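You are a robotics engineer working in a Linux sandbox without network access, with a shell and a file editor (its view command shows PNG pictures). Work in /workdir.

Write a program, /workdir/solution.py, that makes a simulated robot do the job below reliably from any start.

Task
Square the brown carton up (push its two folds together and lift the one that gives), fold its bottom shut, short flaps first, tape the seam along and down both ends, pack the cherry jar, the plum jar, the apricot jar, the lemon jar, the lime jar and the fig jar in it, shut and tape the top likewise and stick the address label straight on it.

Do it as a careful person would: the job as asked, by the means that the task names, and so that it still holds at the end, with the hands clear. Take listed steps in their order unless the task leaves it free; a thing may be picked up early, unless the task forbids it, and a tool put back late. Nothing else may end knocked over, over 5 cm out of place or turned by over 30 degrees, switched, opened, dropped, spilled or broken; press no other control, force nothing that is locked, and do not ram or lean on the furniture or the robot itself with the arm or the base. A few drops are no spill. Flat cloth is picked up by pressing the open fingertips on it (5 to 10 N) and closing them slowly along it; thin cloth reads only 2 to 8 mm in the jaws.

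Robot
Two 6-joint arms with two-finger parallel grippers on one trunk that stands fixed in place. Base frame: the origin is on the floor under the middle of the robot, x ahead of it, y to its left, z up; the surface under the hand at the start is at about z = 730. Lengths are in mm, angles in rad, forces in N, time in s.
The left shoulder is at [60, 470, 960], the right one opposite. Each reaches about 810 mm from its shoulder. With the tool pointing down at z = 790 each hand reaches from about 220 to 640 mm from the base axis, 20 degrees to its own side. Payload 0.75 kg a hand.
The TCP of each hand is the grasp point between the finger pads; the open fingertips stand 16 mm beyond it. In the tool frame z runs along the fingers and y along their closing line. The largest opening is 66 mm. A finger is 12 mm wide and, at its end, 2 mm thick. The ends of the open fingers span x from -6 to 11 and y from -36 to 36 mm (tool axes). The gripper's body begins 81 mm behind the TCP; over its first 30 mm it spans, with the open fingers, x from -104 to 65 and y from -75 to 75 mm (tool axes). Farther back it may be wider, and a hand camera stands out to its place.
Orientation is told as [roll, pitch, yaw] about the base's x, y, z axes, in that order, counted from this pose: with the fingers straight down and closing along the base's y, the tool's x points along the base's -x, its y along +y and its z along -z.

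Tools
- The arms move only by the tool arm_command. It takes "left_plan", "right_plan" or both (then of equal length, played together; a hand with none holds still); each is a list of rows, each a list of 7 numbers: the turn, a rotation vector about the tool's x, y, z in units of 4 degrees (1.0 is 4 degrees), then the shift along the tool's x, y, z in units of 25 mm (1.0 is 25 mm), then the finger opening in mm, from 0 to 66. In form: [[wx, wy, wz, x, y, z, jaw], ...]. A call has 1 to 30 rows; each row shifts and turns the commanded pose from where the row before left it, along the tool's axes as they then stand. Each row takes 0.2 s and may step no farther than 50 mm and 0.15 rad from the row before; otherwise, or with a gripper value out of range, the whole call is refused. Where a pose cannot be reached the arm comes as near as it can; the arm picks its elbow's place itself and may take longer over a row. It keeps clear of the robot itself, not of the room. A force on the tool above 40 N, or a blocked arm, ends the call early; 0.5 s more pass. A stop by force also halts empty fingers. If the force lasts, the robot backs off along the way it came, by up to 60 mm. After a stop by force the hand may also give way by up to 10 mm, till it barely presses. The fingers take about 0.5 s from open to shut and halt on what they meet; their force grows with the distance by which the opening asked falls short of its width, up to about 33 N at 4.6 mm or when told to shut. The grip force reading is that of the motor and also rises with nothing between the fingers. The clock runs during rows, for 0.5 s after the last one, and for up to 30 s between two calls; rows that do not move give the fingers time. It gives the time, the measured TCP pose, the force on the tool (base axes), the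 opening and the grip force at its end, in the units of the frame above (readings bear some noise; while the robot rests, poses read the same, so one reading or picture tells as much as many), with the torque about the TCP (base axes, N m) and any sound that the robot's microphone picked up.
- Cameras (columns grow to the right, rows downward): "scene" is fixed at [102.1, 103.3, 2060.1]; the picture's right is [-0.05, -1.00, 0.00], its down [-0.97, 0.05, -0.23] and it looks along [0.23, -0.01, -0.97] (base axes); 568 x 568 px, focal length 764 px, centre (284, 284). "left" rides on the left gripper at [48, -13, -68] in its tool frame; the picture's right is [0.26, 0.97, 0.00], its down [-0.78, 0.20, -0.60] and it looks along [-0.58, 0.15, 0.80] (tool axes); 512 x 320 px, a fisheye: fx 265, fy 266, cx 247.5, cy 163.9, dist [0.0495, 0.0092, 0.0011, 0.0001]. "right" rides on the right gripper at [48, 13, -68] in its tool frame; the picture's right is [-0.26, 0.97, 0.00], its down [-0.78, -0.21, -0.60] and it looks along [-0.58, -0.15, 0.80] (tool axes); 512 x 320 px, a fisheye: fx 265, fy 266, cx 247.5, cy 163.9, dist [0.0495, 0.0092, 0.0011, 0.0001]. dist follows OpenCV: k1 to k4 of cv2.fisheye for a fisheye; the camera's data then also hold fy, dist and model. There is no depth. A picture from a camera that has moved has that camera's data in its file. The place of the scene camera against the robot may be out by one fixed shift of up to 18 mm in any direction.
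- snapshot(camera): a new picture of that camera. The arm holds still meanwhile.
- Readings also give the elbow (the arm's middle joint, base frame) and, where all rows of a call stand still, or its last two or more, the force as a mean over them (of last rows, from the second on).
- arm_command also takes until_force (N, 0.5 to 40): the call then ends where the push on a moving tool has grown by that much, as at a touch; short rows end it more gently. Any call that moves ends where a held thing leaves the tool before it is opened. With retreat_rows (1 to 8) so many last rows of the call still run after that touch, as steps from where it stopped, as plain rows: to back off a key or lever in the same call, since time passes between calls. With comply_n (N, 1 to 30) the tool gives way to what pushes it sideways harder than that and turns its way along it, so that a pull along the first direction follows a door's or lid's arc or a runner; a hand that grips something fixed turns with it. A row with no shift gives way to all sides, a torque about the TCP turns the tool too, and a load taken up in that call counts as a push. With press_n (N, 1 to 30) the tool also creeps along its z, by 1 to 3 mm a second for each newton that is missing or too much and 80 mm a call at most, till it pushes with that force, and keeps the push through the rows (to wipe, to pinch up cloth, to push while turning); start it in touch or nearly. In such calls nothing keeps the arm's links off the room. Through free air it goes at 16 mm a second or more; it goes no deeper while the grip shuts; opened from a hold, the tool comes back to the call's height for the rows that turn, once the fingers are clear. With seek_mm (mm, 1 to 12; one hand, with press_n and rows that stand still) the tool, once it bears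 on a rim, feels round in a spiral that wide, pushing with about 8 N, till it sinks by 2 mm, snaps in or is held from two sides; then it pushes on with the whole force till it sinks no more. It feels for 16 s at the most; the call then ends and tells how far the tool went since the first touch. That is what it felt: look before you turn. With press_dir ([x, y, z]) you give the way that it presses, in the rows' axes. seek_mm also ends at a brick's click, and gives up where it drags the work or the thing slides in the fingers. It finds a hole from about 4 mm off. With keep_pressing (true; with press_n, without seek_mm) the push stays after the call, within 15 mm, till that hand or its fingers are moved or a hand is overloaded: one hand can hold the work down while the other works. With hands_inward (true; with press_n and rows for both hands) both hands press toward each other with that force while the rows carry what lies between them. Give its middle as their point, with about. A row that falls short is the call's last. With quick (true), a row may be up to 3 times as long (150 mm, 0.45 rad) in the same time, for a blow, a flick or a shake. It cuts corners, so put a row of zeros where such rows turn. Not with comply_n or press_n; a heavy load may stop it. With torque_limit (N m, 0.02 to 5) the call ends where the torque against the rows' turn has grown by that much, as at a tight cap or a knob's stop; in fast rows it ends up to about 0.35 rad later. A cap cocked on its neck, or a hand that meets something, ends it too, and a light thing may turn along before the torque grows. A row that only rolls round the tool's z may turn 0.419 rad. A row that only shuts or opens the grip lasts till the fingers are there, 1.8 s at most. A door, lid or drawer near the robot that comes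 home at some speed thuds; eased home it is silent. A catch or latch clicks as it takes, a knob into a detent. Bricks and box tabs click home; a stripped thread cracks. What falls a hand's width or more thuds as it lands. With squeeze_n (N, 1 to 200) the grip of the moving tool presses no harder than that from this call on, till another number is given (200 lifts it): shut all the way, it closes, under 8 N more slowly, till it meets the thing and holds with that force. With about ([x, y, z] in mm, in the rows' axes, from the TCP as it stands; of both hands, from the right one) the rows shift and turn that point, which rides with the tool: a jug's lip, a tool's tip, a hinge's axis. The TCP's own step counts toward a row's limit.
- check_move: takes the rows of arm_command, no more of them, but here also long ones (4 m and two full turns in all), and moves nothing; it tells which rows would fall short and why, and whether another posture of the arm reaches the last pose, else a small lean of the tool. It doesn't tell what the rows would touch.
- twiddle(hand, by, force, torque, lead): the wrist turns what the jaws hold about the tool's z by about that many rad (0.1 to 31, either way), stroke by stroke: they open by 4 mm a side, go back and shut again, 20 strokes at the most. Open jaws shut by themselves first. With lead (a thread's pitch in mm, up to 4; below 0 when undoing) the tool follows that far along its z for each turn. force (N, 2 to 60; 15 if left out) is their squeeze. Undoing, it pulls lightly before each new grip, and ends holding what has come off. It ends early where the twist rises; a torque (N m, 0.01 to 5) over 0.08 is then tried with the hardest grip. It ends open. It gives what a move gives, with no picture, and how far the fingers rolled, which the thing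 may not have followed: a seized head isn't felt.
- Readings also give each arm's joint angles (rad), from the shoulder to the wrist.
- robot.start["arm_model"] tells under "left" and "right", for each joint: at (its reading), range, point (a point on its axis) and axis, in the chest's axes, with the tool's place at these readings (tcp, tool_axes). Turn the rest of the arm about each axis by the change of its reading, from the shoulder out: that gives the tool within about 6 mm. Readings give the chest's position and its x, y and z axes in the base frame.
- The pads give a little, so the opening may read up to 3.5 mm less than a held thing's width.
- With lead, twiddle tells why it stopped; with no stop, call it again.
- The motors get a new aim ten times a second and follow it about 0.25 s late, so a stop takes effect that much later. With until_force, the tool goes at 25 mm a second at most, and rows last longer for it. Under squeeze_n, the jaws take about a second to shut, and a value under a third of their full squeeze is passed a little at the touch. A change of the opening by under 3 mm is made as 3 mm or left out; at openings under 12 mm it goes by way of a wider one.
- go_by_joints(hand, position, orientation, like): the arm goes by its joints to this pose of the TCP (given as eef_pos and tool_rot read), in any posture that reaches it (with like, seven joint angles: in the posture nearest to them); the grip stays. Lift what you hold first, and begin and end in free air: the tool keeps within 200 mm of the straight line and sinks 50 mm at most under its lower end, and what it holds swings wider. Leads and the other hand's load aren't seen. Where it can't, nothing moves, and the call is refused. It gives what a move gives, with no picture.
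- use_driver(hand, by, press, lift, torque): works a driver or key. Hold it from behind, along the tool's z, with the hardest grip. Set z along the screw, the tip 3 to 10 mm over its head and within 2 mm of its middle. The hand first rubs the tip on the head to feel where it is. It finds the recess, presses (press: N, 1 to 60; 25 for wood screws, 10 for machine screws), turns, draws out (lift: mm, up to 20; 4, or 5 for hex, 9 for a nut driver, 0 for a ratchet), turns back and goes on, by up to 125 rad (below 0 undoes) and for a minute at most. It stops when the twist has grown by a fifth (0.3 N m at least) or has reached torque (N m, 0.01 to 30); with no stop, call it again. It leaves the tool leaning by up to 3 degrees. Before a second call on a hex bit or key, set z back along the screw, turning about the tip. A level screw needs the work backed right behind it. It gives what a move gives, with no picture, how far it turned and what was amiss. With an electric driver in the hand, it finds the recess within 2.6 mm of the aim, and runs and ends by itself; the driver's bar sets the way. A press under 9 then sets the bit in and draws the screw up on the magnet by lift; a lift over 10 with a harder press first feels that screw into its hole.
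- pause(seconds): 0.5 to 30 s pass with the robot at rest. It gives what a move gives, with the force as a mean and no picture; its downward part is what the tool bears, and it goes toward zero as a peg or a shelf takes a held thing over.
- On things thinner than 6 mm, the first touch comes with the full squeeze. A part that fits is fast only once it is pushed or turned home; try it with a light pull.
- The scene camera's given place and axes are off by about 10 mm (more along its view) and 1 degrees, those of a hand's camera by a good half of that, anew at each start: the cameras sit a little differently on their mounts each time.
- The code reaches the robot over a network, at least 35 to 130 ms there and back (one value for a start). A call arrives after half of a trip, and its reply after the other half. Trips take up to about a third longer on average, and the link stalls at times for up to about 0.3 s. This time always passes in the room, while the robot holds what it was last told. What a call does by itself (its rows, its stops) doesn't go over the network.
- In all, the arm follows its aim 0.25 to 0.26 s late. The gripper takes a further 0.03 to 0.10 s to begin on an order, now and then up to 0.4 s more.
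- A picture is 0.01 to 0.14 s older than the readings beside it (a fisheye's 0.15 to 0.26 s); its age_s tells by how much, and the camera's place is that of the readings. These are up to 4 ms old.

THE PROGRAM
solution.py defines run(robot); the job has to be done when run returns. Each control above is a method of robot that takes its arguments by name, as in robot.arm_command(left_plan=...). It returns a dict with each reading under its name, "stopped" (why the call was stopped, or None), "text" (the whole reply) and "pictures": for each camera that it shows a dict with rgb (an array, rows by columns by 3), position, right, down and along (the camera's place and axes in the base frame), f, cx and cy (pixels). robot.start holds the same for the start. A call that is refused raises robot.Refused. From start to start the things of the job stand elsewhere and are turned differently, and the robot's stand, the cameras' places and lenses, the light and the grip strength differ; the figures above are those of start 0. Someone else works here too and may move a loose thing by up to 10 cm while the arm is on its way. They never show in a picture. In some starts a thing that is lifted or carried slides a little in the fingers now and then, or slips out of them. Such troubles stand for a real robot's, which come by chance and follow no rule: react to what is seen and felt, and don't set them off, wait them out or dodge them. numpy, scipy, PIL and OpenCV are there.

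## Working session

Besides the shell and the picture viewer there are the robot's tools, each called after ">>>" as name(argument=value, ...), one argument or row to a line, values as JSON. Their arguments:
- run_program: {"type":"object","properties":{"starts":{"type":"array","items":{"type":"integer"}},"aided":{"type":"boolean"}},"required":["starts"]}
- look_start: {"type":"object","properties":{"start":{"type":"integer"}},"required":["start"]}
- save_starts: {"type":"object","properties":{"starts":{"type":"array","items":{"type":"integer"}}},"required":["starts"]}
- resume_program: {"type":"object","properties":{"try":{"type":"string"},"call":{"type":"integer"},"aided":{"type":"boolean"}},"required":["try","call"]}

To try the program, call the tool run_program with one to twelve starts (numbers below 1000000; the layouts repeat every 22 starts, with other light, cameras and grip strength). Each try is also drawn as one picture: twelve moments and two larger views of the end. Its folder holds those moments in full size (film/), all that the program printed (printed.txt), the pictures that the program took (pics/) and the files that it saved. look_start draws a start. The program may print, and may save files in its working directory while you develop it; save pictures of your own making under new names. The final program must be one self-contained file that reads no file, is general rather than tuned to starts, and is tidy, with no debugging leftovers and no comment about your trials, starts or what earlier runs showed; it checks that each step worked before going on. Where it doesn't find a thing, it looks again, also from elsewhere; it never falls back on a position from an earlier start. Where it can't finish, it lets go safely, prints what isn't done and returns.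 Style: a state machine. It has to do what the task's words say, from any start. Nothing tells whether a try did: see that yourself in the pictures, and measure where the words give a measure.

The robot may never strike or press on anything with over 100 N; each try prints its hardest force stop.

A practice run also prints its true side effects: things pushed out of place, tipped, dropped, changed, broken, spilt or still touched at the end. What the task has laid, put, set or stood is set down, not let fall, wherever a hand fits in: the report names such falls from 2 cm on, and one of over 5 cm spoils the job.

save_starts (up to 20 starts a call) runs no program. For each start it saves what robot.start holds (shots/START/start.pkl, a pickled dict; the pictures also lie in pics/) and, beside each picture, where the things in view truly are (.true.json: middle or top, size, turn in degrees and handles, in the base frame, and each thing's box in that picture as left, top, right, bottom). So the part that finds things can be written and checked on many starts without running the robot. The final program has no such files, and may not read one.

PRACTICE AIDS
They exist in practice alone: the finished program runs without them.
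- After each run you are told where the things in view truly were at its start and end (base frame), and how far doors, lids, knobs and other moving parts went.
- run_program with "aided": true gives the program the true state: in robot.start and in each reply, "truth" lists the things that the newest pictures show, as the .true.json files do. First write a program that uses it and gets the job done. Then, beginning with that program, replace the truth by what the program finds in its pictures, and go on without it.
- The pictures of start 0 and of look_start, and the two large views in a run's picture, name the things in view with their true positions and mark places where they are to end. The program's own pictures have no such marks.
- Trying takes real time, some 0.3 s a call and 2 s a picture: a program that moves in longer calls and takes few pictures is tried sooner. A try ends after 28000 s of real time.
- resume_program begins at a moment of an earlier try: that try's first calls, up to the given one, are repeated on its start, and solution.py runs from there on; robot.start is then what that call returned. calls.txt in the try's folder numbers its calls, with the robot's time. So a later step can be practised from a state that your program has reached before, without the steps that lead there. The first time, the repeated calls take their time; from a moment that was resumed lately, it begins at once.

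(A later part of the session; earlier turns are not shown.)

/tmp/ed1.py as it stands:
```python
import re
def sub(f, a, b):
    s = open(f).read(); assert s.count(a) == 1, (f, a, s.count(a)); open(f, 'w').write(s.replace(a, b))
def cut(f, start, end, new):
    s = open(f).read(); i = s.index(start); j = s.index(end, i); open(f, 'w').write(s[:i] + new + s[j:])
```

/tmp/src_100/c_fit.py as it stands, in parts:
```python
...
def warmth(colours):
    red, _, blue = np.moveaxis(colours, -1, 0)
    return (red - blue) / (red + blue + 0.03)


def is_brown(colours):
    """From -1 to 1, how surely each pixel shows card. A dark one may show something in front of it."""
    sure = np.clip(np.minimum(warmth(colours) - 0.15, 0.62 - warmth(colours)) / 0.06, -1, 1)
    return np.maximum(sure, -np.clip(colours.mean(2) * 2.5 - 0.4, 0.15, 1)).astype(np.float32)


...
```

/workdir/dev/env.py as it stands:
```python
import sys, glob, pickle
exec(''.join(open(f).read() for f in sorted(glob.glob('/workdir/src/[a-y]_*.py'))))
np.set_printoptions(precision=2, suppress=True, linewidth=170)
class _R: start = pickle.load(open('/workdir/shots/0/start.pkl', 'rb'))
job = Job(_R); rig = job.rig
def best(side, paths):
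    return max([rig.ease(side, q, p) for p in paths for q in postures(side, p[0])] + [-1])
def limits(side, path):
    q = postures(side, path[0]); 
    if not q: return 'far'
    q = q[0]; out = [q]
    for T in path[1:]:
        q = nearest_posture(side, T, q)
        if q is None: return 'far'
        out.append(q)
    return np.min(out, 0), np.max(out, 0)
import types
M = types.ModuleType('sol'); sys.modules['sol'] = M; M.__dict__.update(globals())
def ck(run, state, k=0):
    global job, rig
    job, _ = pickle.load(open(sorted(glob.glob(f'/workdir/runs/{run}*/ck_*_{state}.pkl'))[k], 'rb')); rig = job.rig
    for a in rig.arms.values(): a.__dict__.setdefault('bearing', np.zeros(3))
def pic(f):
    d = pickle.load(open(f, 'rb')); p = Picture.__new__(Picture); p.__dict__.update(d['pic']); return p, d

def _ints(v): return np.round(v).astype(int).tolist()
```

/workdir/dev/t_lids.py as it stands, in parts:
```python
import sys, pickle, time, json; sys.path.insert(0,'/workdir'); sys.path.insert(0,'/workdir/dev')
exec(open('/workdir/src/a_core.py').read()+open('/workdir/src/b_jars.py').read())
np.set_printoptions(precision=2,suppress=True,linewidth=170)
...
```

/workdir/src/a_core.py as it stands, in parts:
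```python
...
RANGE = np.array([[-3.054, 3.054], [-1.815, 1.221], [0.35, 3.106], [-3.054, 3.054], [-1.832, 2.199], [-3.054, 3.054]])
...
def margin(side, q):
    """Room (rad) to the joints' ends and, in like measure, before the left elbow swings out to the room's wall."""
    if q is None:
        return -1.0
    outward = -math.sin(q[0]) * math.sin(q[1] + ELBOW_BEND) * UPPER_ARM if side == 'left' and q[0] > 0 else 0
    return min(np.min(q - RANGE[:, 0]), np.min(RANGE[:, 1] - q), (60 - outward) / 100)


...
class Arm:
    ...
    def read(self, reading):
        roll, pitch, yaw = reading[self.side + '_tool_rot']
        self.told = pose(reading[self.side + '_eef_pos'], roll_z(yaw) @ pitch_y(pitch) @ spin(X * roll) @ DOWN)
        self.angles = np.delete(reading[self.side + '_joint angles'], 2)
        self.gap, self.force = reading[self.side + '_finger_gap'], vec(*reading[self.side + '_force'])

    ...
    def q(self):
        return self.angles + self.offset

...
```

```bash
cd /workdir && python3 - <<'EOF'
exec(open('/tmp/ed1.py').read())
sub('src/c_fit.py', "np.minimum(warmth(colours) - 0.15, 0.62 - warmth(colours)) / 0.06", "np.minimum(warmth(colours) - 0.085, 0.62 - warmth(colours)) / 0.045")
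sub('src/a_core.py', '''    """Room (rad) to the joints' ends and, in like measure, before the left elbow swings out to the room's wall."""''',
 '''    """Room (rad) to the joints' ends and, in like measure, before an elbow swings back to the trunk or out to the room's wall."""''')
sub('src/a_core.py', "np.min(RANGE[:, 1] - q), (60 - outward) / 100)", "np.min(RANGE[:, 1] - q), q[1] + 1.1, (60 - outward) / 100)")
EOF
for r in runs/098* runs/100* runs/101*; do echo "== $r"; grep -v '^     #' $r/log.txt | awk '/^fold_over/{p=1} p{print} /look/{if(p){p=0}}' | grep -E 'taken|loose|out |down|look' | head -5 | sed -e 's/ t\[.*//' | cut -c1-150 | awk '{printf "%s %s | ", $2, $NF} END{print ""}'; done 2>&1 | paste - - | cut -c1-260
```

```text
== runs/098_start24	taken S[366,30,37,0,86,42,103,-34] | out S[370,20,37,0,85,35,86,-31] | look err[-0.2,0.2,0.2,0.6,-0.1,0.4,-0.3,0.0] | 
== runs/098_start26	taken S[369,31,37,0,86,44,107,-41] | out S[367,20,40,0,85,37,86,-41] | look err[-1.5,0.7,0.2,-0.1,-0.1,0.1,1.0,-1.3] | 
== runs/098_start27	
== runs/098_start28	taken S[363,37,41,0,86,43,101,-38] | out S[362,32,42,0,86,42,86,-38] | look err[0.2,0.0,0.6,-0.8,-0.1,-2.0,-0.3,0.0] | 
== runs/098_start30	taken S[361,33,37,0,86,46,87,-43] | out S[361,28,38,0,86,44,86,-43] | look err[-0.7,0.3,0.2,-0.9,-0.1,-0.1,-0.3,0.0] | 
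== runs/098_start32	taken S[365,34,38,1,86,42,106,-39] | out S[363,25,41,1,85,37,86,-39] | look err[0.9,1.6,-0.6,0.5,-0.5,-2.1,-0.7,-1.0] | 
== runs/098_start33	taken S[360,26,35,0,86,41,106,-41] | out S[358,2,42,0,84,28,84,-41] | look err[0.2,1.3,-0.5,0.3,-0.1,-1.6,-0.2,-2.4] | 
== runs/098_start35	taken S[370,37,42,0,87,47,104,-41] | out S[361,10,42,0,85,35,86,-40] | look err[-1.2,0.5,-0.0,0.8,-0.1,-3.1,-0.3,-1.6] | 
== runs/098_start36	
== runs/098_start37	taken S[367,33,37,0,86,45,106,-41] | out S[367,25,39,0,86,40,86,-41] | look err[-0.4,-0.3,-0.0,0.3,-0.1,-0.8,-0.3,-0.9] | 
== runs/098_start38	
== runs/098_start43	
== runs/100_start44	
== runs/100_start45	taken S[363,38,37,0,86,39,90,-42] | loose S[364,37,37,0,86,39,91,-42] | out S[366,32,39,0,85,36,86,-42] | down S[366,32,39,0,90,87,90,-44] | look err[0.2,-0.5,-0.0,-0.6,0.6,-1.2,0.2,-1.7] | 
== runs/100_start47	taken S[358,34,37,0,86,38,88,-41] | loose S[358,34,37,0,86,38,90,-41] | out S[359,23,40,0,84,31,85,-41] | down S[359,23,41,0,89,85,89,-42] | look S[361,22,40,0,87,43,87,-41] | 
== runs/100_start51	taken S[358,34,37,0,86,39,90,-42] | loose S[358,34,37,0,86,40,92,-42] | out S[362,29,39,0,85,35,86,-42] | down S[363,27,39,0,90,90,90,-43] | look err[1.8,2.2,-1.0,-0.2,0.3,-1.3,0.0,1.0] | 
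== runs/100_start53	
== runs/100_start55	
== runs/100_start56	taken S[364,35,36,0,86,38,88,-40] | loose S[365,34,36,0,85,37,90,-40] | out S[366,30,38,0,85,35,85,-40] | down S[366,30,38,0,90,90,90,-40] | look err[-0.5,-1.3,-0.1,0.3,0.3,-2.3,0.0,0.8] | 
== runs/100_start61	taken S[363,38,36,0,86,39,93,-42] | loose S[363,38,36,0,86,40,92,-42] | out S[366,32,39,0,85,36,86,-42] | down S[366,32,39,0,90,90,90,-42] | look err[0.9,1.1,-0.5,-0.2,0.3,-0.1,0.1,-1.7] | 
== runs/100_start62	
== runs/100_start63	taken S[362,36,35,0,85,37,88,-42] | loose S[363,35,35,0,85,37,90,-42] | out S[364,32,36,0,85,36,86,-42] | down S[364,32,36,0,90,90,90,-42] | look err[-1.4,0.4,0.0,0.2,0.4,-0.6,0.0,-1.8] | 
== runs/100_start64	taken S[361,36,35,0,86,38,91,-42] | loose S[361,35,35,0,86,38,91,-42] | out S[362,33,36,0,85,36,86,-42] | down S[362,33,36,0,90,90,90,-42] | look err[0.1,-0.3,0.7,-0.7,0.3,-0.2,0.7,-1.2] | 
== runs/100_start65	
== runs/101_start66	taken S[359,40,35,0,85,37,88,-43] | loose S[360,38,35,0,85,37,88,-43] | out S[358,20,39,0,83,25,84,-43] | down S[372,-8,25,0,79,5,71,-43] | look err[0.0,1.8,0.6,-0.3,0.0,1.5,-0.5,-2.4] | 
== runs/101_start69	taken S[365,36,37,0,85,37,88,-37] | loose S[366,36,37,0,85,36,92,-37] | out S[367,34,38,1,85,35,86,-37] | down S[367,34,38,1,90,90,90,-37] | look err[0.9,0.1,-0.2,-0.2,0.6,-0.4,-0.2,0.0] | 
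== runs/101_start70	taken S[365,35,36,0,86,39,88,-42] | loose S[365,34,36,0,86,38,90,-42] | out S[367,31,37,0,85,36,86,-42] | down S[367,31,37,0,90,90,90,-42] | look err[-0.9,1.2,0.2,-0.2,0.3,-0.8,1.2,-1.4] | 
== runs/101_start73	
== runs/101_start75	taken S[361,37,41,0,86,40,91,-42] | loose S[361,38,41,0,86,40,92,-42] | out S[362,20,41,0,84,27,84,-42] | down S[379,-11,31,0,78,5,78,-43] | look err[0.4,0.0,-0.3,-0.1,0.0,-0.5,2.5,-0.2] | 
== runs/101_start77	taken S[363,37,36,0,86,39,91,-45] | loose S[363,37,36,0,86,40,92,-45] | out S[366,33,38,0,85,37,86,-44] | down S[367,31,37,0,90,90,90,-45] | look err[-1.2,-1.0,-0.4,-0.2,0.3,1.1,0.0,-1.5] | 
== runs/101_start79	taken S[371,41,36,0,86,38,88,-43] | loose S[372,40,36,0,86,38,89,-43] | out S[372,36,37,0,85,36,86,-43] | down S[372,37,37,0,90,90,90,-43] | look err[-1.4,-1.6,0.5,0.8,0.3,-1.1,0.0,-0.2] | 
== runs/101_start80	taken S[359,34,36,0,86,37,88,-42] | loose S[360,33,36,0,85,36,91,-42] | out S[362,31,37,0,85,34,85,-42] | down S[362,31,37,0,90,90,90,-43] | look err[-0.3,-0.7,0.2,-0.2,0.2,-1.1,0.0,-0.8] | 
== runs/101_start82	taken S[356,32,35,0,86,40,95,-41] | loose S[356,32,35,0,86,40,92,-41] | out S[358,28,36,0,85,38,86,-41] | down S[358,28,36,0,90,90,90,-41] | look err[-0.7,0.5,0.2,-0.3,0.3,1.3,0.0,-3.1] | 
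== runs/101_start84	
== runs/101_start86	taken S[362,35,35,0,86,39,88,-42] | loose S[362,35,35,0,86,39,90,-42] | out S[363,31,36,0,85,37,86,-42] | down S[363,31,36,0,90,90,90,-42] | look err[-0.5,-1.6,0.9,-0.4,0.3,-1.1,0.0,0.3] | 
== runs/101_start87	
```

```bash
cd /workdir && awk '/^fold_over/{p=1} p{print} /look/{if(p){exit}}' runs/101_start66/log.txt | cut -c1-200; echo; awk '/^fold_over/{p=1} p{print} /look/{if(p){exit}}' runs/101_start70/log.txt | cut -c1-200
```

```text
fold_over @707
     #708 r n16 lag[63,-392,-83] 80d dq[-36.2,-23.9,10.9,-78.3,72.9,66.5] F[-3,-5,0] g40.1
     #710 r n9 lag[112,-16,261] 34d dq[-20.5,-23.6,-1.8,-28.7,28.0,13.4] F[0,2,2] g40.1
     #711 r n1 lag[-6,-3,-10] 1d dq[0.7,0.5,1.0,-0.1,-0.3,1.2] F[0,0,-3] g40.1
     #712 r n1 lag[3,7,28] 3d dq[-0.6,-2.6,-1.2,0.8,1.0,-2.0] F[0,6,-2] g40.1
     #713 r n1 lag[-4,-3,18] 2d dq[0.3,-3.1,0.9,1.3,0.0,-0.8] F[0,-6,1] g40.1
     #714 r n9 lag[-53,-28,60] 1d dq[6.4,-11.9,7.8,6.1,-5.3,-3.0] F[0,0,3] g40.1
     #715 r n2 lag[-3,-1,2] 1d dq[0.2,-0.7,0.8,0.0,0.4,0.2] F[-1,-3,2] g10.1
  [1124] caged R e[4,1,2] 0d F[-1,-3,2] g10 S[359,38,35,0,79,-9,86,-43] t[0.0,0.01,843.27]
     #716 l n16 lag[-145,271,117] 115d dq[-7.8,-67.7,67.6,-24.1,-8.9,103.6] F[-11,8,-3] g0.0
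     #717 l n1 lag[-4,-1,6] 1d dq[0.7,-0.6,-0.3,-0.7,0.7,0.5] F[-2,1,-2] g0.0
     #718 l n1 lag[8,2,34] 5d dq[-0.8,-3.1,-1.2,0.1,-0.1,-0.4] F[12,-9,2] g0.0
     #719 l n1 lag[-3,-3,28] 4d dq[0.4,-3.3,0.5,0.0,-0.7,-0.1] F[8,-7,0] g0.0
     #720 l n10 lag[-10,-3,135] 2d dq[0.8,-7.4,-12.4,0.7,15.9,8.1] F[2,1,6] g0.0
  [1133] held L e[2,1,11] 1d F[2,1,6] g0 R e[4,2,1] 0d F[-1,-2,3] g10 S[360,39,35,0,103,-9,87,-43] t[-0.0,-0.0,843.22]
     #721 r n20 lag[1,9,9] 52d dq[11.5,3.0,-18.2,-85.6,69.1,54.4] F[-6,-2,12] g9.6
  [1138] 48 L e[0,0,9] 1d F[1,0,5] g0 R e[3,2,5] 1d F[-6,-2,12] g10 S[360,39,35,0,107,37,88,-43] t[-0.0,0.0,843.21]
     #722 l n6 lag[10,3,-107] 2d dq[-0.8,3.8,13.3,-0.2,-16.6,-8.6] F[-1,0,-4] g0.0
     #723 l n15 lag[93,-41,29] 90d dq[-13.4,41.4,-73.9,21.1,70.6,-98.8] F[0,0,2] g0.0
     #724 l n1 lag[-1,1,8] 1d dq[-0.1,-1.4,0.4,0.1,0.0,-0.8] F[0,-1,2] g0.0
     #725 l n8 lag[-10,17,58] 1d dq[0.0,-9.8,0.3,-3.2,8.9,3.0] F[-5,9,4] g0.0
  [1146] taken L e[-2,2,-1] 0d F[-5,9,4] g0 R e[3,2,5] 2d F[-5,-1,10] g10 S[359,40,35,0,85,37,88,-43] t[0.0,-0.0,843.36]
     #726 r n3 lag[-1,-5,-4] 7d dq[-1.7,0.7,2.6,-11.6,-5.8,15.7] F[-1,-3,-4] g17.5
  [1147] loose L e[0,1,-1] 0d F[-4,7,3] g0 R e[4,1,5] 1d F[-1,-3,-4] g18 S[360,38,35,0,85,37,88,-43] t[0.0,-0.0,843.21]
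     #727 r n7 lag[37,85,-20] 2d dq[-2.1,15.1,-20.1,-3.8,3.2,2.0] F[2,4,-3] g17.5
  [1149] out L e[-3,-3,-1] 1d F[-6,4,2] g0 R e[5,2,5] 1d F[2,4,-3] g18 S[358,20,39,0,83,25,84,-43] t[-0.0,-0.0,843.21]
     #728 l n16 lag[-6,12,47] 1d dq[-0.0,-8.2,1.9,-3.2,5.0,3.2] F[1,0,3] g0.0
  [1153] down L e[-1,0,-1] 0d F[1,0,3] g0 R e[3,1,6] 1d F[1,5,-3] g18 S[372,-8,25,0,79,5,71,-43] t[-0.0,0.01,843.42]
     #729 l n9 lag[15,-22,-40] 1d dq[0.2,8.6,-3.3,0.4,-6.1,-0.5] F[3,-6,-2] g0.0
     #730 l n4 lag[0,0,-63] 2d dq[0.1,5.4,7.7,0.6,-15.3,-0.8] F[1,0,-4] g0.0
     #731 r n3 lag[-27,-33,-90] 10d dq[3.0,5.1,11.0,-1.7,-10.4,13.1] F[0,1,-3] g65.5
     #733 r n7 lag[-87,106,-197] 41d dq[12.2,5.8,40.3,22.8,-72.7,20.8] F[-1,0,-3] g65.5
     #734 l n5 lag[82,-89,-116] 26d dq[-2.8,9.7,19.2,1.6,-55.2,-3.0] F[0,0,-2] g66.0
     #738 l n6 lag[-27,-144,74] 28d dq[23.9,7.3,-19.5,-0.3,-1.4,-0.1] F[4,-4,2] g66.0
     #738 r n6 lag[-8,215,73] 30d dq[28.0,20.4,-33.6,-0.4,0.3,0.6] F[3,2,2] g65.5
  [1166] look 730-739 [0.93] S[372,-6,26,0,87,7,70,-45] err[0.0,1.8,0.6,-0.3,0.0,1.5,-0.5,-2.4]

fold_over @611
     #612 r n16 lag[51,-404,-70] 81d dq[-36.1,-22.9,10.2,-76.1,72.7,62.6] F[-3,-5,-1] g39.6
     #614 r n9 lag[108,-17,250] 33d dq[-19.5,-22.3,-1.5,-29.9,25.9,15.6] F[0,1,3] g39.6
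     #615 r n1 lag[-3,-2,-7] 1d dq[0.1,0.3,0.2,1.0,0.2,-0.8] F[0,7,-2] g39.6
     #616 r n1 lag[-2,0,15] 2d dq[0.1,-2.3,1.2,-1.4,0.6,1.5] F[-1,-1,-2] g39.6
     #617 r n1 lag[-4,7,24] 3d dq[0.1,-2.6,-0.1,-0.5,1.2,-0.2] F[1,4,-3] g39.6
     #618 r n9 lag[-52,-30,71] 2d dq[6.2,-14.1,9.2,5.9,-4.8,-2.5] F[-1,-3,3] g39.6
     #619 r n2 lag[-3,0,0] 1d dq[0.1,-0.4,0.8,-0.5,0.8,0.8] F[-1,-2,3] g9.6
  [989] caged R e[3,-2,1] 0d F[-1,-2,3] g10 S[364,36,36,0,79,-6,88,-42] t[0.0,-0.0,843.36]
     #620 l n16 lag[-157,263,107] 115d dq[-7.8,-68.3,69.5,-23.7,-9.7,102.8] F[-10,7,-3] g0.0
     #621 l n1 lag[2,-3,6] 1d dq[0.1,0.1,-1.6,0.1,0.4,0.7] F[-4,3,-1] g0.0
     #622 l n1 lag[5,0,9] 2d dq[-0.6,0.1,-1.8,0.9,0.6,-0.3] F[-9,6,-4] g0.0
     #623 l n1 lag[3,-2,6] 1d dq[-0.1,-0.1,-1.1,0.4,0.0,0.4] F[-9,8,-3] g0.0
     #624 l n10 lag[-13,-7,118] 2d dq[1.3,-4.4,-14.3,1.1,16.1,8.6] F[4,0,5] g0.0
  [998] held L e[4,-1,9] 1d F[4,0,5] g0 R e[3,-2,0] 1d F[0,-1,2] g9 S[364,36,36,0,108,-6,88,-42] t[-0.0,-0.0,843.27]
     #625 r n15 lag[-6,13,6] 50d dq[11.3,2.8,-17.1,-85.9,63.4,55.3] F[-2,2,6] g9.6
  [1001] 48 L e[3,-2,8] 1d F[1,0,6] g0 R e[0,-1,4] 1d F[-2,2,6] g10 S[364,36,36,0,109,37,88,-42] t[0.0,-0.0,843.3]
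     #626 l n6 lag[10,0,-110] 1d dq[-0.9,4.1,13.4,0.1,-16.3,-8.6] F[-1,1,-3] g0.0
     #627 l n15 lag[87,-40,36] 93d dq[-13.4,42.0,-75.7,22.6,71.8,-98.5] F[1,-1,3] g0.0
     #628 l n1 lag[2,-6,6] 1d dq[0.1,0.2,-1.4,1.1,0.5,0.2] F[4,-6,0] g0.0
     #629 l n1 lag[0,-1,15] 2d dq[0.1,-1.9,0.2,0.3,-0.6,-0.5] F[4,-4,-1] g0.0
     #630 l n1 lag[-1,2,15] 2d dq[-0.0,-2.5,0.8,-0.3,-0.6,1.3] F[-3,4,-2] g0.0
     #631 l n8 lag[-11,11,64] 2d dq[-0.3,-9.5,-1.0,1.1,9.4,-0.9] F[-6,8,3] g0.0
  [1011] taken L e[-1,0,0] 0d F[-6,8,3] g0 R e[1,-2,4] 0d F[0,2,6] g8 S[365,35,36,0,86,39,88,-42] t[0.0,-0.0,843.28]
     #632 r n3 lag[3,-7,-7] 7d dq[-2.2,1.1,2.8,-13.5,-6.1,17.0] F[-1,-1,-4] g18.2
  [1012] loose L e[-1,0,0] 0d F[-5,7,3] g0 R e[0,-1,2] 1d F[-1,-1,-4] g18 S[365,34,36,0,86,38,90,-42] t[0.0,-0.0,843.27]
     #633 r n7 lag[40,85,-25] 2d dq[-2.3,15.8,-20.2,-4.6,3.1,2.5] F[2,5,-4] g18.4
  [1014] out L e[-1,-1,0] 0d F[-3,5,3] g0 R e[1,-1,4] 1d F[2,5,-4] g18 S[367,31,37,0,85,36,86,-42] t[-0.0,-0.01,843.27]
     #634 l n16 lag[-10,11,37] 1d dq[-0.1,-6.9,1.6,-0.7,5.5,1.2] F[-2,2,15] g0.0
  [1018] down L e[2,-3,8] 1d F[-2,2,15] g0 R e[0,-2,3] 1d F[2,4,-5] g18 S[367,31,37,0,90,90,90,-42] t[-0.0,-0.0,843.27]
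     #635 l n9 lag[17,-22,-44] 0d dq[0.1,9.4,-3.8,2.5,-5.9,-2.4] F[3,-4,-2] g0.0
     #636 l n4 lag[3,-1,-65] 2d dq[-0.1,5.8,7.3,2.2,-14.8,-2.0] F[0,0,-4] g0.0
     #637 r n3 lag[-29,-35,-90] 10d dq[2.7,5.3,11.6,-4.8,-11.0,15.7] F[-1,1,-4] g66.0
     #639 r n7 lag[-72,96,-197] 41d dq[11.0,4.9,41.0,21.3,-72.5,21.6] F[0,-1,-3] g66.0
     #640 l n5 lag[95,-87,-119] 26d dq[-3.0,10.5,18.2,2.0,-54.8,-3.0] F[0,0,-3] g65.6
     #644 l n6 lag[-22,-142,68] 27d dq[23.5,9.3,-20.6,0.3,-1.4,-0.1] F[4,-3,2] g65.6
     #644 r n6 lag[-6,202,69] 30d dq[26.7,19.2,-32.3,-0.1,0.1,-0.2] F[4,2,3] g66.0
  [1031] look 636-645 [0.95] S[366,32,37,0,87,48,88,-43] err[-0.9,1.2,0.2,-0.2,0.3,-0.8,1.2,-1.4]
```

```bash
cd /workdir && grep -E 'caged|\] 48|taken|loose|\] out|\] down L' runs/101_start66/log.txt | tail -18 | sed -e 's/ t\[.*//' | cut -c1-150; echo; grep -E 'caged|\] 48|taken|loose|\] out|\] down L' runs/101_start75/log.txt | tail -13 | sed -e 's/ t\[.*//' | cut -c1-150; for s in 69 77 79 80 82 86; do grep -E '\] 48' runs/101_start$s/log.txt | cut -c1-130; done; grep -A1 -B1 'caged' runs/101_start66/log.txt | head -3; grep 'look 69\|look 70' runs/101_start66/log.txt; grep fix runs/101_start66/log.txt runs/101_start75/log.txt
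```

```text
  [1205] caged R e[1,1,1] 0d F[-1,-2,2] g9 S[364,39,36,0,79,-2,88,-45]
  [1217] 48 L e[1,2,9] 1d F[2,0,5] g0 R e[1,0,4] 1d F[-2,2,9] g9 S[364,39,36,0,108,37,88,-45]
  [1227] taken L e[3,0,2] 0d F[-6,6,1] g0 R e[1,-1,4] 1d F[-2,0,10] g9 S[364,39,36,0,85,37,88,-43]
  [1228] loose L e[3,-1,2] 0d F[-5,7,1] g0 R e[2,0,3] 0d F[0,-1,-4] g18 S[364,38,36,0,85,36,88,-43]
  [1231] out L e[3,-3,3] 0d F[-3,3,2] g0 R e[2,-3,-5] 1d F[3,4,-5] g17 S[336,-18,41,0,79,13,79,-45]
  [1235] down L e[4,0,3] 0d F[-1,1,3] g0 R e[2,-3,-4] 1d F[2,4,-6] g18 S[336,-35,31,0,79,12,78,-43]
  [1288] caged R e[0,-1,1] 1d F[0,-2,2] g10 S[360,37,36,0,79,-3,87,-45]
  [1301] 48 L e[-4,-6,1] 1d F[-1,0,3] g0 R e[-3,-1,4] 0d F[-2,1,7] g10 S[359,46,41,0,113,35,88,-43]
  [1310] taken L e[-4,0,-1] 0d F[-5,8,3] g0 R e[-2,-1,4] 0d F[-1,0,6] g9 S[360,46,41,0,86,41,88,-43]
  [1311] loose L e[-3,0,-1] 0d F[-4,7,2] g0 R e[-2,0,2] 0d F[0,-1,-4] g18 S[360,46,41,0,86,42,90,-43]
  [1314] out L e[-5,-4,1] 0d F[-4,4,2] g0 R e[-2,-4,-5] 1d F[4,5,-7] g17 S[330,-14,41,0,79,14,80,-45]
  [1318] down L e[-4,-2,0] 0d F[-1,0,5] g0 R e[-3,-4,-3] 1d F[3,5,-6] g17 S[331,-33,31,0,79,13,79,-43]
  [1372] caged R e[3,-2,-1] 0d F[-1,-1,3] g10 S[358,34,35,0,79,-2,90,-43]
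  [1385] 48 L e[-4,0,5] 1d F[-1,-1,5] g0 R e[2,0,4] 1d F[-3,0,14] g10 S[358,34,35,0,113,37,91,-43]
  [1395] taken L e[1,-2,2] 1d F[-6,9,2] g0 R e[2,0,5] 1d F[-4,-1,15] g10 S[358,34,35,0,85,38,91,-43]
  [1396] loose L e[3,-2,2] 0d F[-5,6,1] g0 R e[4,1,2] 1d F[0,-1,-3] g18 S[359,34,35,0,85,38,89,-43]
  [1398] out L e[2,-4,3] 0d F[-2,5,2] g0 R e[3,-2,-3] 1d F[4,5,-6] g18 S[333,-21,39,0,79,12,78,-43]
  [1402] down L e[2,-2,0] 0d F[1,1,5] g0 R e[4,-2,0] 1d F[3,4,0] g19 S[332,-37,30,0,79,9,75,-43]

  [1015] taken L e[-1,1,-3] 1d F[-5,8,2] g0 R e[2,-3,4] 0d F[-1,-3,9] g9 S[361,37,41,0,86,40,91,-42]
  [1016] loose L e[-1,1,-4] 1d F[-6,8,2] g0 R e[4,-1,0] 0d F[1,-2,-1] g18 S[361,38,41,0,86,40,92,-42]
  [1018] out L e[-1,-2,-2] 0d F[-5,5,2] g0 R e[0,-2,-1] 1d F[2,6,-3] g18 S[362,20,41,0,84,27,84,-42]
  [1022] down L e[0,1,-4] 1d F[0,0,3] g0 R e[-1,-3,-1] 1d F[2,4,-4] g18 S[379,-11,31,0,78,5,78,-43]
  [1072] caged R e[3,-1,1] 1d F[0,-1,1] g10 S[364,35,36,0,78,-2,89,-42]
  [1084] 48 L e[0,-2,5] 1d F[0,-2,5] g0 R e[3,-2,5] 1d F[-2,1,11] g10 S[365,34,38,0,111,36,89,-42]
  [1094] taken L e[-1,2,-3] 0d F[-3,4,1] g0 R e[4,-2,5] 1d F[-2,1,12] g9 S[366,33,38,0,85,37,89,-42]
  [1095] loose L e[0,2,-3] 0d F[-4,6,2] g0 R e[4,-1,1] 1d F[-1,0,-2] g18 S[366,33,37,0,85,34,92,-42]
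  [1097] out L e[-1,0,-2] 0d F[-3,5,2] g0 R e[3,-2,-1] 1d F[2,6,-4] g18 S[368,28,40,0,84,30,85,-42]
  [1101] down L e[4,-3,11] 3d F[4,-4,11] g0 R e[3,-3,0] 1d F[2,4,-3] g18 S[370,24,38,0,89,83,89,-42]
     #729 r n11 lag[57,-413,35] 48d dq[-41.4,-47.5,48.0,-0.3,20.0,0.5] F[-2,-9,-3] g65.8
  [1282] down L e[4,1,2] 1d F[-5,0,0] g22 S[370,24,39,0,88,52,90,48]
  [1348] out L e[1,-3,1] 1d F[-3,6,21] g40 R e[-3,1,2] 1d F[4,4,-4] g14 S[370,24,38,0,90,90,90,90]
     #356 l n14 lag[-4,-26,-53] 48d dq[13.4,19.5,-2.7,26.3,-18.9,35.1] F[-6,8,-4] g47.5
  [1016] 48 L e[5,0,12] 2d F[1,1,6] g0 R e[1,0,4] 1d F[-2,1,7] g9 S[366,36,37,1,102,37,89,-37] t[-0.0,-0.0,843.31]
  [987] 48 L e[-2,-3,5] 1d F[1,-2,5] g0 R e[2,0,8] 0d F[-5,-3,11] g10 S[363,37,37,0,112,36,91,-45] t[-0.0,0.0,843.23]
     #371 l n14 lag[-2,-27,-56] 48d dq[14.7,19.9,-3.7,28.7,-18.6,35.8] F[-6,11,-4] g47.9
     #610 r n8 lag[-190,-165,206] 48d dq[-0.9,-62.9,45.4,-10.4,6.8,-44.7] F[-7,-4,0] g66.0
  [1071] 48 L e[-3,-2,6] 1d F[0,-2,5] g0 R e[1,0,4] 0d F[-1,3,8] g10 S[370,41,36,0,112,37,88,-43] t[-0.0,-0.0,843.32]
     #689 r n15 lag[-7,19,11] 48d dq[11.5,2.6,-17.2,-87.2,62.4,57.5] F[-2,1,10] g9.2
  [1068] 48 L e[-1,-4,6] 1d F[-4,1,5] g0 R e[2,-1,5] 1d F[-2,1,10] g9 S[360,34,36,0,111,36,88,-42] t[-0.0,0.0,843.18]
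     #656 r n15 lag[43,114,-143] 48d dq[11.5,8.7,34.6,-75.0,-67.4,91.1] F[0,1,-3] g65.7
  [1053] 48 L e[1,-1,10] 1d F[1,0,4] g0 R e[2,0,7] 1d F[-5,-7,15] g9 S[356,32,35,0,107,37,94,-41] t[-0.0,0.0,843.19]
  [1018] 48 L e[1,0,8] 1d F[-4,4,5] g0 R e[-2,0,5] 1d F[-2,0,8] g10 S[362,35,35,0,107,36,88,-42] t[0.0,-0.0,843.31]
     #715 r n2 lag[-3,-1,2] 1d dq[0.2,-0.7,0.8,0.0,0.4,0.2] F[-1,-3,2] g10.1
  [1124] caged R e[4,1,2] 0d F[-1,-3,2] g10 S[359,38,35,0,79,-9,86,-43] t[0.0,0.01,843.27]
     #716 l n16 lag[-145,271,117] 115d dq[-7.8,-67.7,67.6,-24.1,-8.9,103.6] F[-11,8,-3] g0.0
  [1110] look 701-707 [0.94] S[359,40,36,0,78,-10,70,-43] err[-0.8,0.4,0.5,-0.8,-1.0,-1.0,0.0,0.2]
runs/101_start66/log.txt:  fix [2.22 3.16] spread [0.88 0.49]
runs/101_start75/log.txt:  fix [ 1.99 -0.26] spread [0.29 0.8 ]
```

```bash
cd /workdir && cat dev/tp.py /tmp/k1.py; python3 dev/tp.py 101 | cut -c1-250
```

```text
import sys,re,glob
for d in sorted(glob.glob(f'/workdir/runs/{sys.argv[1]}*')):
    heard=''; out=''
    for l in open(d+'/log.txt'):
        if l.startswith('tape @'): out=f"{d.split('start')[1]:>3} {l.strip()[5:]} "
        if 'note:' in l and 'heard' in l: heard+=''.join(w[0].upper() for w in re.findall('rip|snap',l))
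        m=re.match(r'\s+\[\d+\] \(([-\d.]+),([-\d.]+)\) f(-?\d+)',l)
        if m:
            u,h,f=float(m[1]),float(m[2]),abs(int(m[3])); r=re.search(r'roller\[(-?\d+),(-?\d+),(-?\d+)\]',l)
            if abs(abs(u)-120.5)<0.1: out+=f"{'N' if u<0 else 'F'}{f}"+(f"({r[2]},{r[3]})" if r and heard else '')+f"{heard} "
            elif heard: out+=f"T{f'({r[1]},{r[2]})' if r else int(u)}{heard} "
            heard=''
        g=re.search(r'droop (\d+)(?: err(\S+))?',l)
        if g and out: out+=f"d{g[1]}{'!' if g[2] and abs(float(g[2].split('][')[1].split(',')[1]))>4 else ''} "
        if '] heard ' in l or l.startswith('TROUBLE') and out: print(out); out=''
import sys, glob, re, pickle
sys.path.insert(0, '/workdir/dev')
from env import *
from env import _ints
for f in sorted(glob.glob('runs/10[01]_*/ck_*_flip.pkl')) + sorted(glob.glob('runs/101_start87/ck_*_recover.pkl'))[:2]:
    job, st = pickle.load(open(f, 'rb')); g = job.rig; out = []
    if st == 'recover':
        a = g['left']; T, J, _ = chain('left', a.angles); print(f, 'read tcp', _ints(T[:3, 3]), 'wrist', _ints(J[3]), 'elbow', _ints(J[2]), 'q', a.angles, 'x', T[:3, 0], 'y', T[:3, 1]); continue
    for side in SIDE:
        paths = [job.stroke(side, 0, swing) for swing in (0, 5, -5, 10, 15)]
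        ch = g.prefer(side, paths, 0.07); q, path = g.entry(side, ch); k = [p is path for p in paths].index(True)
        q = nearest_posture(side, path[1], q); T, J, _ = chain(side, q - g[side].offset); pts, rad = arm_balls(side, q - g[side].offset)
        out.append(f"{side[0]} sw{k} ease {g.best(side, path):.2f} wrist {_ints(J[3])} tcpz {T[2,3]:.0f} room {(STAND.distance(pts) - rad).min():.0f}@{(STAND.distance(pts) - rad).argmin()}")
    print(f[5:22], _ints(job.carton.values[:3]), *out)
 66 @338 d45 N6(-1,-48)R N9(-2,-33)R N9(-2,-14)R d47 T(-92,-4)R T(-74,-2)R T(-8,-2)RR T(55,1)RR T(119,1)R d48 F6(2,-5)R F9(0,-24)R F9(-2,-48)R F9(-1,-51)S 
 69 @288 d38 N6(0,-52)R N9(-5,-33)R N9(-6,-14)R d45 T(-94,0)R T(-73,0)R T(-34,-2)RR T(52,-3)RRR T(116,-4)RR d46 F6(-7,-9)R F9(-9,-36)R F9(-8,-57)R F9(-10,-55)S 
 69 @689 d39 N6(0,-46)R N9(-5,-30)R N9(-5,-12)R d49 T(-93,0)R T(-13,1)RR T(54,5)RR T(103,4)RR d49 F6(5,-21)R F9(-1,-37)R F9(-1,-59)R F9(0,-56)SRS 
 70 @259 d52 N6(-3,-54)R N9(-5,-32)R N9(-4,-13)R d53 T(-92,-3)R T(-73,-2)R T(-32,-2)RR T(51,0)RRR T(118,2)RR d53 F6(1,-13)R F9(-3,-33)R F9(-3,-54)R F9(-1,-54)S 
 70 @692 d53 N6(0,-50)R N9(-3,-30)R N9(-3,-9)R d53 T(-93,-1)R T(-72,0)R T(-35,1)RR T(54,6)RRR T(116,5)R d51 F6(-5,-16)R F9(-8,-36)R F9(-8,-56)R F9(-6,-57)SRS 
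 75 @307 d43 N6(0,-50)R N9(-4,-31)R N9(-9,-11)R d49 T(-93,-2)R T(-73,-1)R T(-33,-5)RR T(54,-6)RRRR T(118,-6)RR d50 F6(0,-11)R F9(0,-32)R F9(-2,-54)R F9(-1,-54)S 
 75 @765 d40 N6(0,-48)R N9(-4,-30)R N9(-7,-12)R d45 T(-93,0)R T(-72,0)R T(-8,-1)RR T(54,0)RR T(114,-2)RR d45 F6(-5,-11)R F9(-6,-30)R F9(-7,-54)R F9(-6,-56)SRS 
 77 @265 d39 N6(-6,-50)R N9(-7,-29)R N9(-8,-12)R d41 T(-96,-7)R T(-76,-6)R T(-39,-9)R T(52,-6)RRR T(111,-9)RR d41 F6(-6,-8)R F9(-8,-28)R F9(-5,-52)R F9(-8,-54)S 
 77 @707 d40 N6(-3,-48)R N9(-6,-28)R N9(-6,-10)R d42 T(-76,-2)R T(-35,-3)RR T(45,-7)RRR T(99,-9)RR d43 F6(-2,-9)R F9(-3,-30)R F9(-5,-49)R F9(-5,-55)SRSRS 
 79 @300 d37 N6(2,-53)R N9(-1,-31)R N9(-3,-12)R d40 T(-97,1)R T(-77,2)R T(-33,1)RR T(51,2)RRR T(112,0)RR d39 F6(-4,-11)R F9(-5,-31)R F9(-5,-53)R F9(-3,-54)S 
 79 @742 d39 N6(0,-47)R N9(-2,-28)R N9(-2,-10)R d43 T(-96,3)R T(-75,4)R T(-12,4)RR T(47,5)RR T(97,1)RR d44 F6(4,-12)R F9(4,-27)R F9(3,-51)R F9(3,-53)SRSRS 
 80 @335 d51 N6(3,-59)R N9(-1,-33)R N9(-1,-11)R d52 T(-96,3)R T(-76,3)R T(-29,2)RR T(50,5)RRR T(103,2)RR d51 F6(-1,-10)R F9(-5,-25)R F9(-5,-48)R F9(-5,-51)S 
 80 @753 d52 N6(-1,-47)R N9(1,-30)R N9(2,-14)R d53 T(-76,5)R T(-10,7)RR T(51,10)RR T(113,9)RR d52 F6(5,-15)R F9(2,-38)R F9(2,-57)R F9(0,-57)SRS 
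 82 @297 d51 N6(-4,-53)R N9(-7,-29)R N9(-7,-11)R d51 T(-92,-7)R T(-73,-5)R T(-34,-4)RR T(49,4)RRR T(113,5)RR d49 F6(1,-10)R F9(1,-31)R F9(0,-52)R F9(1,-54)S 
 82 @758 d47 N6(-1,-49)R N9(-3,-30)R N9(-5,-12)R d51 T(-93,0)R T(-36,1)R T(49,9)RRR T(98,2)RR d50 F6(-1,4)R F9 
 82 @849 T(-157,-1)S d42 N6(-3,-44)R N9(-5,-24)R N9(-4,-5)R d45 T(-93,4)R T(-71,4)R T(-10,3)RR T(50,7)RR T(101,2)RR d44 F6(-1,-12)R F9(-2,-36)R F9(-3,-57)R F9(-1,-57)SRS 
 84 @276 d44 N6(-4,-47)R N9(-7,-28)R N9(-8,-9)R d49 T(-100,-3)R T(-78,-2)R T(-12,-5)RR T(49,1)RR T(114,0)RR d48 F6(0,-5)R F9(-2,-25)R F9(-3,-47)R F9(-4,-51)S 
 86 @281 d43 N6(0,-52)R N9(-3,-32)R N9(-3,-13)R d45 T(-96,-3)R T(-76,-1)R T(-32,-4)RR T(50,-4)RRR T(121,-4)RR d46 F6(-2,-10)R F9(-5,-26)R F9(-5,-49)R F9(-5,-55)S 
 86 @718 d43 N6(-1,-46)R N9(-2,-32)R N9(-3,-14)R d45 T(-95,-1)R T(-75,-1)R T(-35,-2)RR T(50,-1)RRRR T(103,-4)RR d45 F6(-5,-14)R F9(-8,-30)R F9(-8,-53)R F9(-7,-56)SRS 
 87 @347 d53 N6 N9(-10,-50)R N12(-9,-27)R N12(-9,-6)R d54 T(-109,3)R T(-16,0)RR T(48,2)RR T(100,3)RR d53 F6 F9(-1,-20)R F12 F15(8,-43)R F15 F18 F21 F15(4,-57)S 
```

```bash
cd /workdir && timeout 300 python3 /tmp/k1.py | cut -c1-220; grep -n -A12 '^flip' runs/101_start87/log.txt | head -30 | cut -c1-260
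```

```text
100_start44/ck_37 [346, 46, 40] l sw2 ease 0.10 wrist [164, 301, 883] tcpz 884 room -0@10 r sw1 ease 0.13 wrist [529, -193, 880] tcpz 867 room 208@11
100_start45/ck_33 [337, 47, 38] l sw2 ease 0.10 wrist [165, 311, 883] tcpz 888 room 0@10 r sw0 ease 0.13 wrist [542, -211, 882] tcpz 894 room 211@11
100_start47/ck_34 [341, 41, 37] l sw2 ease 0.09 wrist [168, 305, 882] tcpz 876 room -1@10 r sw0 ease 0.15 wrist [534, -208, 884] tcpz 889 room 214@11
100_start51/ck_32 [342, 46, 39] l sw2 ease 0.10 wrist [168, 311, 883] tcpz 877 room 0@10 r sw0 ease 0.09 wrist [538, -189, 881] tcpz 877 room 201@11
100_start56/ck_34 [345, 45, 38] l sw2 ease 0.09 wrist [169, 305, 882] tcpz 888 room -1@10 r sw0 ease 0.09 wrist [541, -194, 879] tcpz 872 room 201@11
100_start61/ck_33 [341, 47, 38] l sw2 ease 0.10 wrist [168, 309, 883] tcpz 880 room -0@10 r sw0 ease 0.11 wrist [541, -199, 882] tcpz 887 room 206@11
100_start62/ck_33 [344, 48, 41] l sw2 ease 0.10 wrist [157, 301, 883] tcpz 879 room -0@10 r sw1 ease 0.10 wrist [529, -175, 881] tcpz 864 room 199@11
100_start62/ck_34 [344, 48, 41] l sw2 ease 0.10 wrist [157, 301, 883] tcpz 879 room -0@10 r sw1 ease 0.10 wrist [529, -175, 881] tcpz 864 room 199@11
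100_start62/ck_35 [344, 48, 41] l sw2 ease 0.10 wrist [158, 302, 883] tcpz 879 room -0@10 r sw1 ease 0.10 wrist [528, -175, 881] tcpz 864 room 200@11
100_start62/ck_36 [344, 48, 41] l sw2 ease 0.10 wrist [157, 302, 883] tcpz 879 room -0@10 r sw1 ease 0.10 wrist [528, -175, 881] tcpz 864 room 200@11
100_start63/ck_40 [345, 42, 38] l sw2 ease 0.10 wrist [172, 307, 883] tcpz 887 room -0@10 r sw0 ease 0.11 wrist [537, -198, 879] tcpz 872 room 206@11
100_start64/ck_45 [338, 49, 39] l sw2 ease 0.10 wrist [160, 305, 884] tcpz 896 room 0@10 r sw0 ease 0.09 wrist [543, -197, 880] tcpz 879 room 202@11
101_start66/ck_39 [344, 40, 37] l sw2 ease 0.10 wrist [175, 304, 883] tcpz 884 room 0@10 r sw0 ease 0.14 wrist [529, -198, 880] tcpz 868 room 211@11
101_start69/ck_34 [343, 44, 36] l sw2 ease 0.09 wrist [173, 310, 882] tcpz 876 room -1@10 r sw0 ease 0.15 wrist [533, -208, 884] tcpz 889 room 215@11
101_start70/ck_31 [346, 44, 40] l sw2 ease 0.11 wrist [164, 299, 883] tcpz 879 room 1@10 r sw1 ease 0.12 wrist [537, -203, 880] tcpz 879 room 208@11
101_start75/ck_36 [351, 39, 39] l sw2 ease 0.09 wrist [172, 297, 882] tcpz 880 room -1@10 r sw1 ease 0.13 wrist [528, -197, 877] tcpz 862 room 209@11
101_start77/ck_32 [342, 44, 37] l sw2 ease 0.09 wrist [173, 310, 882] tcpz 882 room -1@10 r sw0 ease 0.12 wrist [533, -196, 879] tcpz 876 room 207@11
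101_start79/ck_36 [349, 41, 39] l sw2 ease 0.09 wrist [164, 295, 882] tcpz 887 room -1@10 r sw0 ease 0.07 wrist [549, -199, 881] tcpz 878 room 199@11
101_start80/ck_39 [348, 40, 37] l sw2 ease 0.11 wrist [182, 308, 884] tcpz 884 room 1@10 r sw0 ease 0.12 wrist [539, -204, 881] tcpz 877 room 209@11
101_start82/ck_35 [341, 42, 39] l sw2 ease 0.10 wrist [161, 302, 883] tcpz 887 room -0@10 r sw0 ease 0.09 wrist [544, -201, 880] tcpz 883 room 204@11
101_start84/ck_33 [344, 45, 38] l sw2 ease 0.10 wrist [169, 308, 883] tcpz 879 room -0@10 r sw0 ease 0.09 wrist [530, -176, 881] tcpz 864 room 199@11
101_start86/ck_34 [344, 35, 37] l sw2 ease 0.11 wrist [178, 299, 884] tcpz 897 room 1@10 r sw0 ease 0.14 wrist [539, -220, 880] tcpz 879 room 216@11
101_start87/ck_41 [313, 23, 44] l sw2 ease 0.10 wrist [116, 264, 883] tcpz 889 room -0@10 r sw0 ease 0.12 wrist [530, -192, 879] tcpz 867 room 197@0
101_start87/ck_43 [313, 23, 44] l sw2 ease 0.10 wrist [116, 264, 883] tcpz 889 room -0@10 r sw0 ease 0.12 wrist [530, -192, 879] tcpz 867 room 197@0
101_start87/ck_46 [313, 22, 44] l sw2 ease 0.10 wrist [116, 263, 883] tcpz 889 room -0@10 r sw0 ease 0.12 wrist [530, -192, 879] tcpz 867 room 197@0
101_start87/ck_48 [313, 22, 44] l sw2 ease 0.10 wrist [116, 263, 883] tcpz 889 room -0@10 r sw0 ease 0.12 wrist [530, -192, 879] tcpz 867 room 197@0
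runs/101_start87/ck_423_recover.pkl read tcp [247, 119, 914] wrist [112, 267, 907] elbow [106, 293, 1205] q [ 1.32  0.44  2.61  0.48 -1.53  1.54] x [-0.74 -0.67  0.02] y [ 0.01 -0.04 -1.  ]
runs/101_start87/ck_447_recover.pkl read tcp [247, 120, 914] wrist [112, 267, 907] elbow [105, 293, 1205] q [ 1.32  0.44  2.61  0.5  -1.53  1.54] x [-0.73 -0.68  0.01] y [ 0.02 -0.03 -1.  ]
527:flip @414
528-     #415 r n13 lag[-118,-277,144] 91d dq[3.4,-78.2,50.7,-81.9,-14.9,28.3] F[-9,-3,2] g47.5
529-     #416 l n8 lag[30,205,110] 51d dq[-27.9,-10.5,-23.7,-18.4,72.0,-44.5] F[0,1,2] g48.0
530-     #418 l n9 lag[71,-20,115] 33d dq[-18.9,-30.6,-17.4,-7.8,65.1,-42.2] F[0,-1,3] g48.0
531-     #419 l n1 lag[-5,0,-7] 1d dq[0.7,1.1,0.5,-0.1,-0.7,0.6] F[0,-4,-6] g48.0
532-     #419 r n1 lag[8,-3,4] 1d dq[-0.8,0.5,-1.5,1.0,0.7,0.1] F[3,1,2] g47.5
533-     #420 l n1 lag[3,3,12] 1d dq[-0.6,-2.8,0.6,0.0,1.2,-0.6] F[1,0,4] g48.0
534-     #420 r n1 lag[-4,4,-7] 1d dq[0.6,0.8,-0.0,0.3,-0.1,0.2] F[9,5,-2] g47.5
535-     #421 l n1 lag[-2,5,-4] 1d dq[0.5,0.5,1.0,0.8,-1.0,0.2] F[-2,2,-5] g48.0
536-     #421 r n1 lag[4,-2,8] 1d dq[-0.5,-1.4,0.9,0.3,-0.6,-0.0] F[2,1,-3] g47.5
537-  note: ["left hand out of reach, approached as far as the arm can: row 2 (row 2: the arm would meet the robot's body; short by 6.0 mm and 0.0 rad)"]
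538-     #422 l n3 lag[-6,5,40] 2d dq[1.4,-10.5,2.6,1.9,5.8,-2.6] F[-2,5,10] g48.0
539-     #422 r n3 lag[8,-6,43] 1d dq[-1.0,-4.5,-0.4,0.5,1.7,3.3] F[-1,-1,2] g47.5
--
553:flip @438
554-     #439 r n13 lag[-117,-280,144] 91d dq[3.6,-78.8,52.6,-82.0,-15.4,27.6] F[-8,-4,2] g47.5
555-     #440 l n8 lag[37,196,112] 51d dq[-27.9,-9.4,-24.4,-20.5,71.2,-42.4] F[0,1,2] g48.0
556-     #442 l n9 lag[66,-20,106] 33d dq[-18.2,-29.8,-16.8,-8.3,65.1,-40.6] F[0,-2,3] g48.0
557-     #443 r n1 lag[4,-3,2] 1d dq[-0.5,0.2,-0.6,0.2,0.5,-0.4] F[9,5,-4] g47.5
558-     #444 l n1 lag[-3,1,-7] 1d dq[0.4,1.4,0.5,-0.1,-1.0,0.6] F[1,-3,-6] g48.0
559-     #444 r n1 lag[-4,3,15] 2d dq[0.4,-2.8,2.2,0.3,-0.8,-1.2] F[-2,-1,-4] g47.5
560-     #445 l n1 lag[-3,1,10] 1d dq[0.6,-2.8,0.8,0.3,1.4,0.3] F[1,-2,4] g48.0
561-  note: ["left hand out of reach, approached as far as the arm can: row 2 (row 2: the arm would meet the robot's body; short by 7.0 mm and 0.0 rad)"]
562-     #446 l n3 lag[-11,12,19] 1d dq[2.2,-7.7,3.9,2.1,4.6,-1.8] F[-2,5,9] g48.0
563-     #446 r n3 lag[9,-10,51] 3d dq[-1.4,-5.9,0.9,0.4,1.5,2.3] F[1,0,2] g47.5
564-TROUBLE flip a move was cut short: out of reach [2103, 397, 410, 435]
565-  [755] at L e[0,0,0] 0d F[-2,5,9] g48 R e[0,0,0] 0d F[1,0,2] g48 S[313,24,43,0,90,90,90,90] t[0.0,-0.0,917.11]
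--
578:flip @462
579-     #463 r n13 lag[-116,-279,145] 91d dq[3.6,-78.6,52.2,-81.7,-15.2,27.8] F[-9,-3,2] g47.5
```

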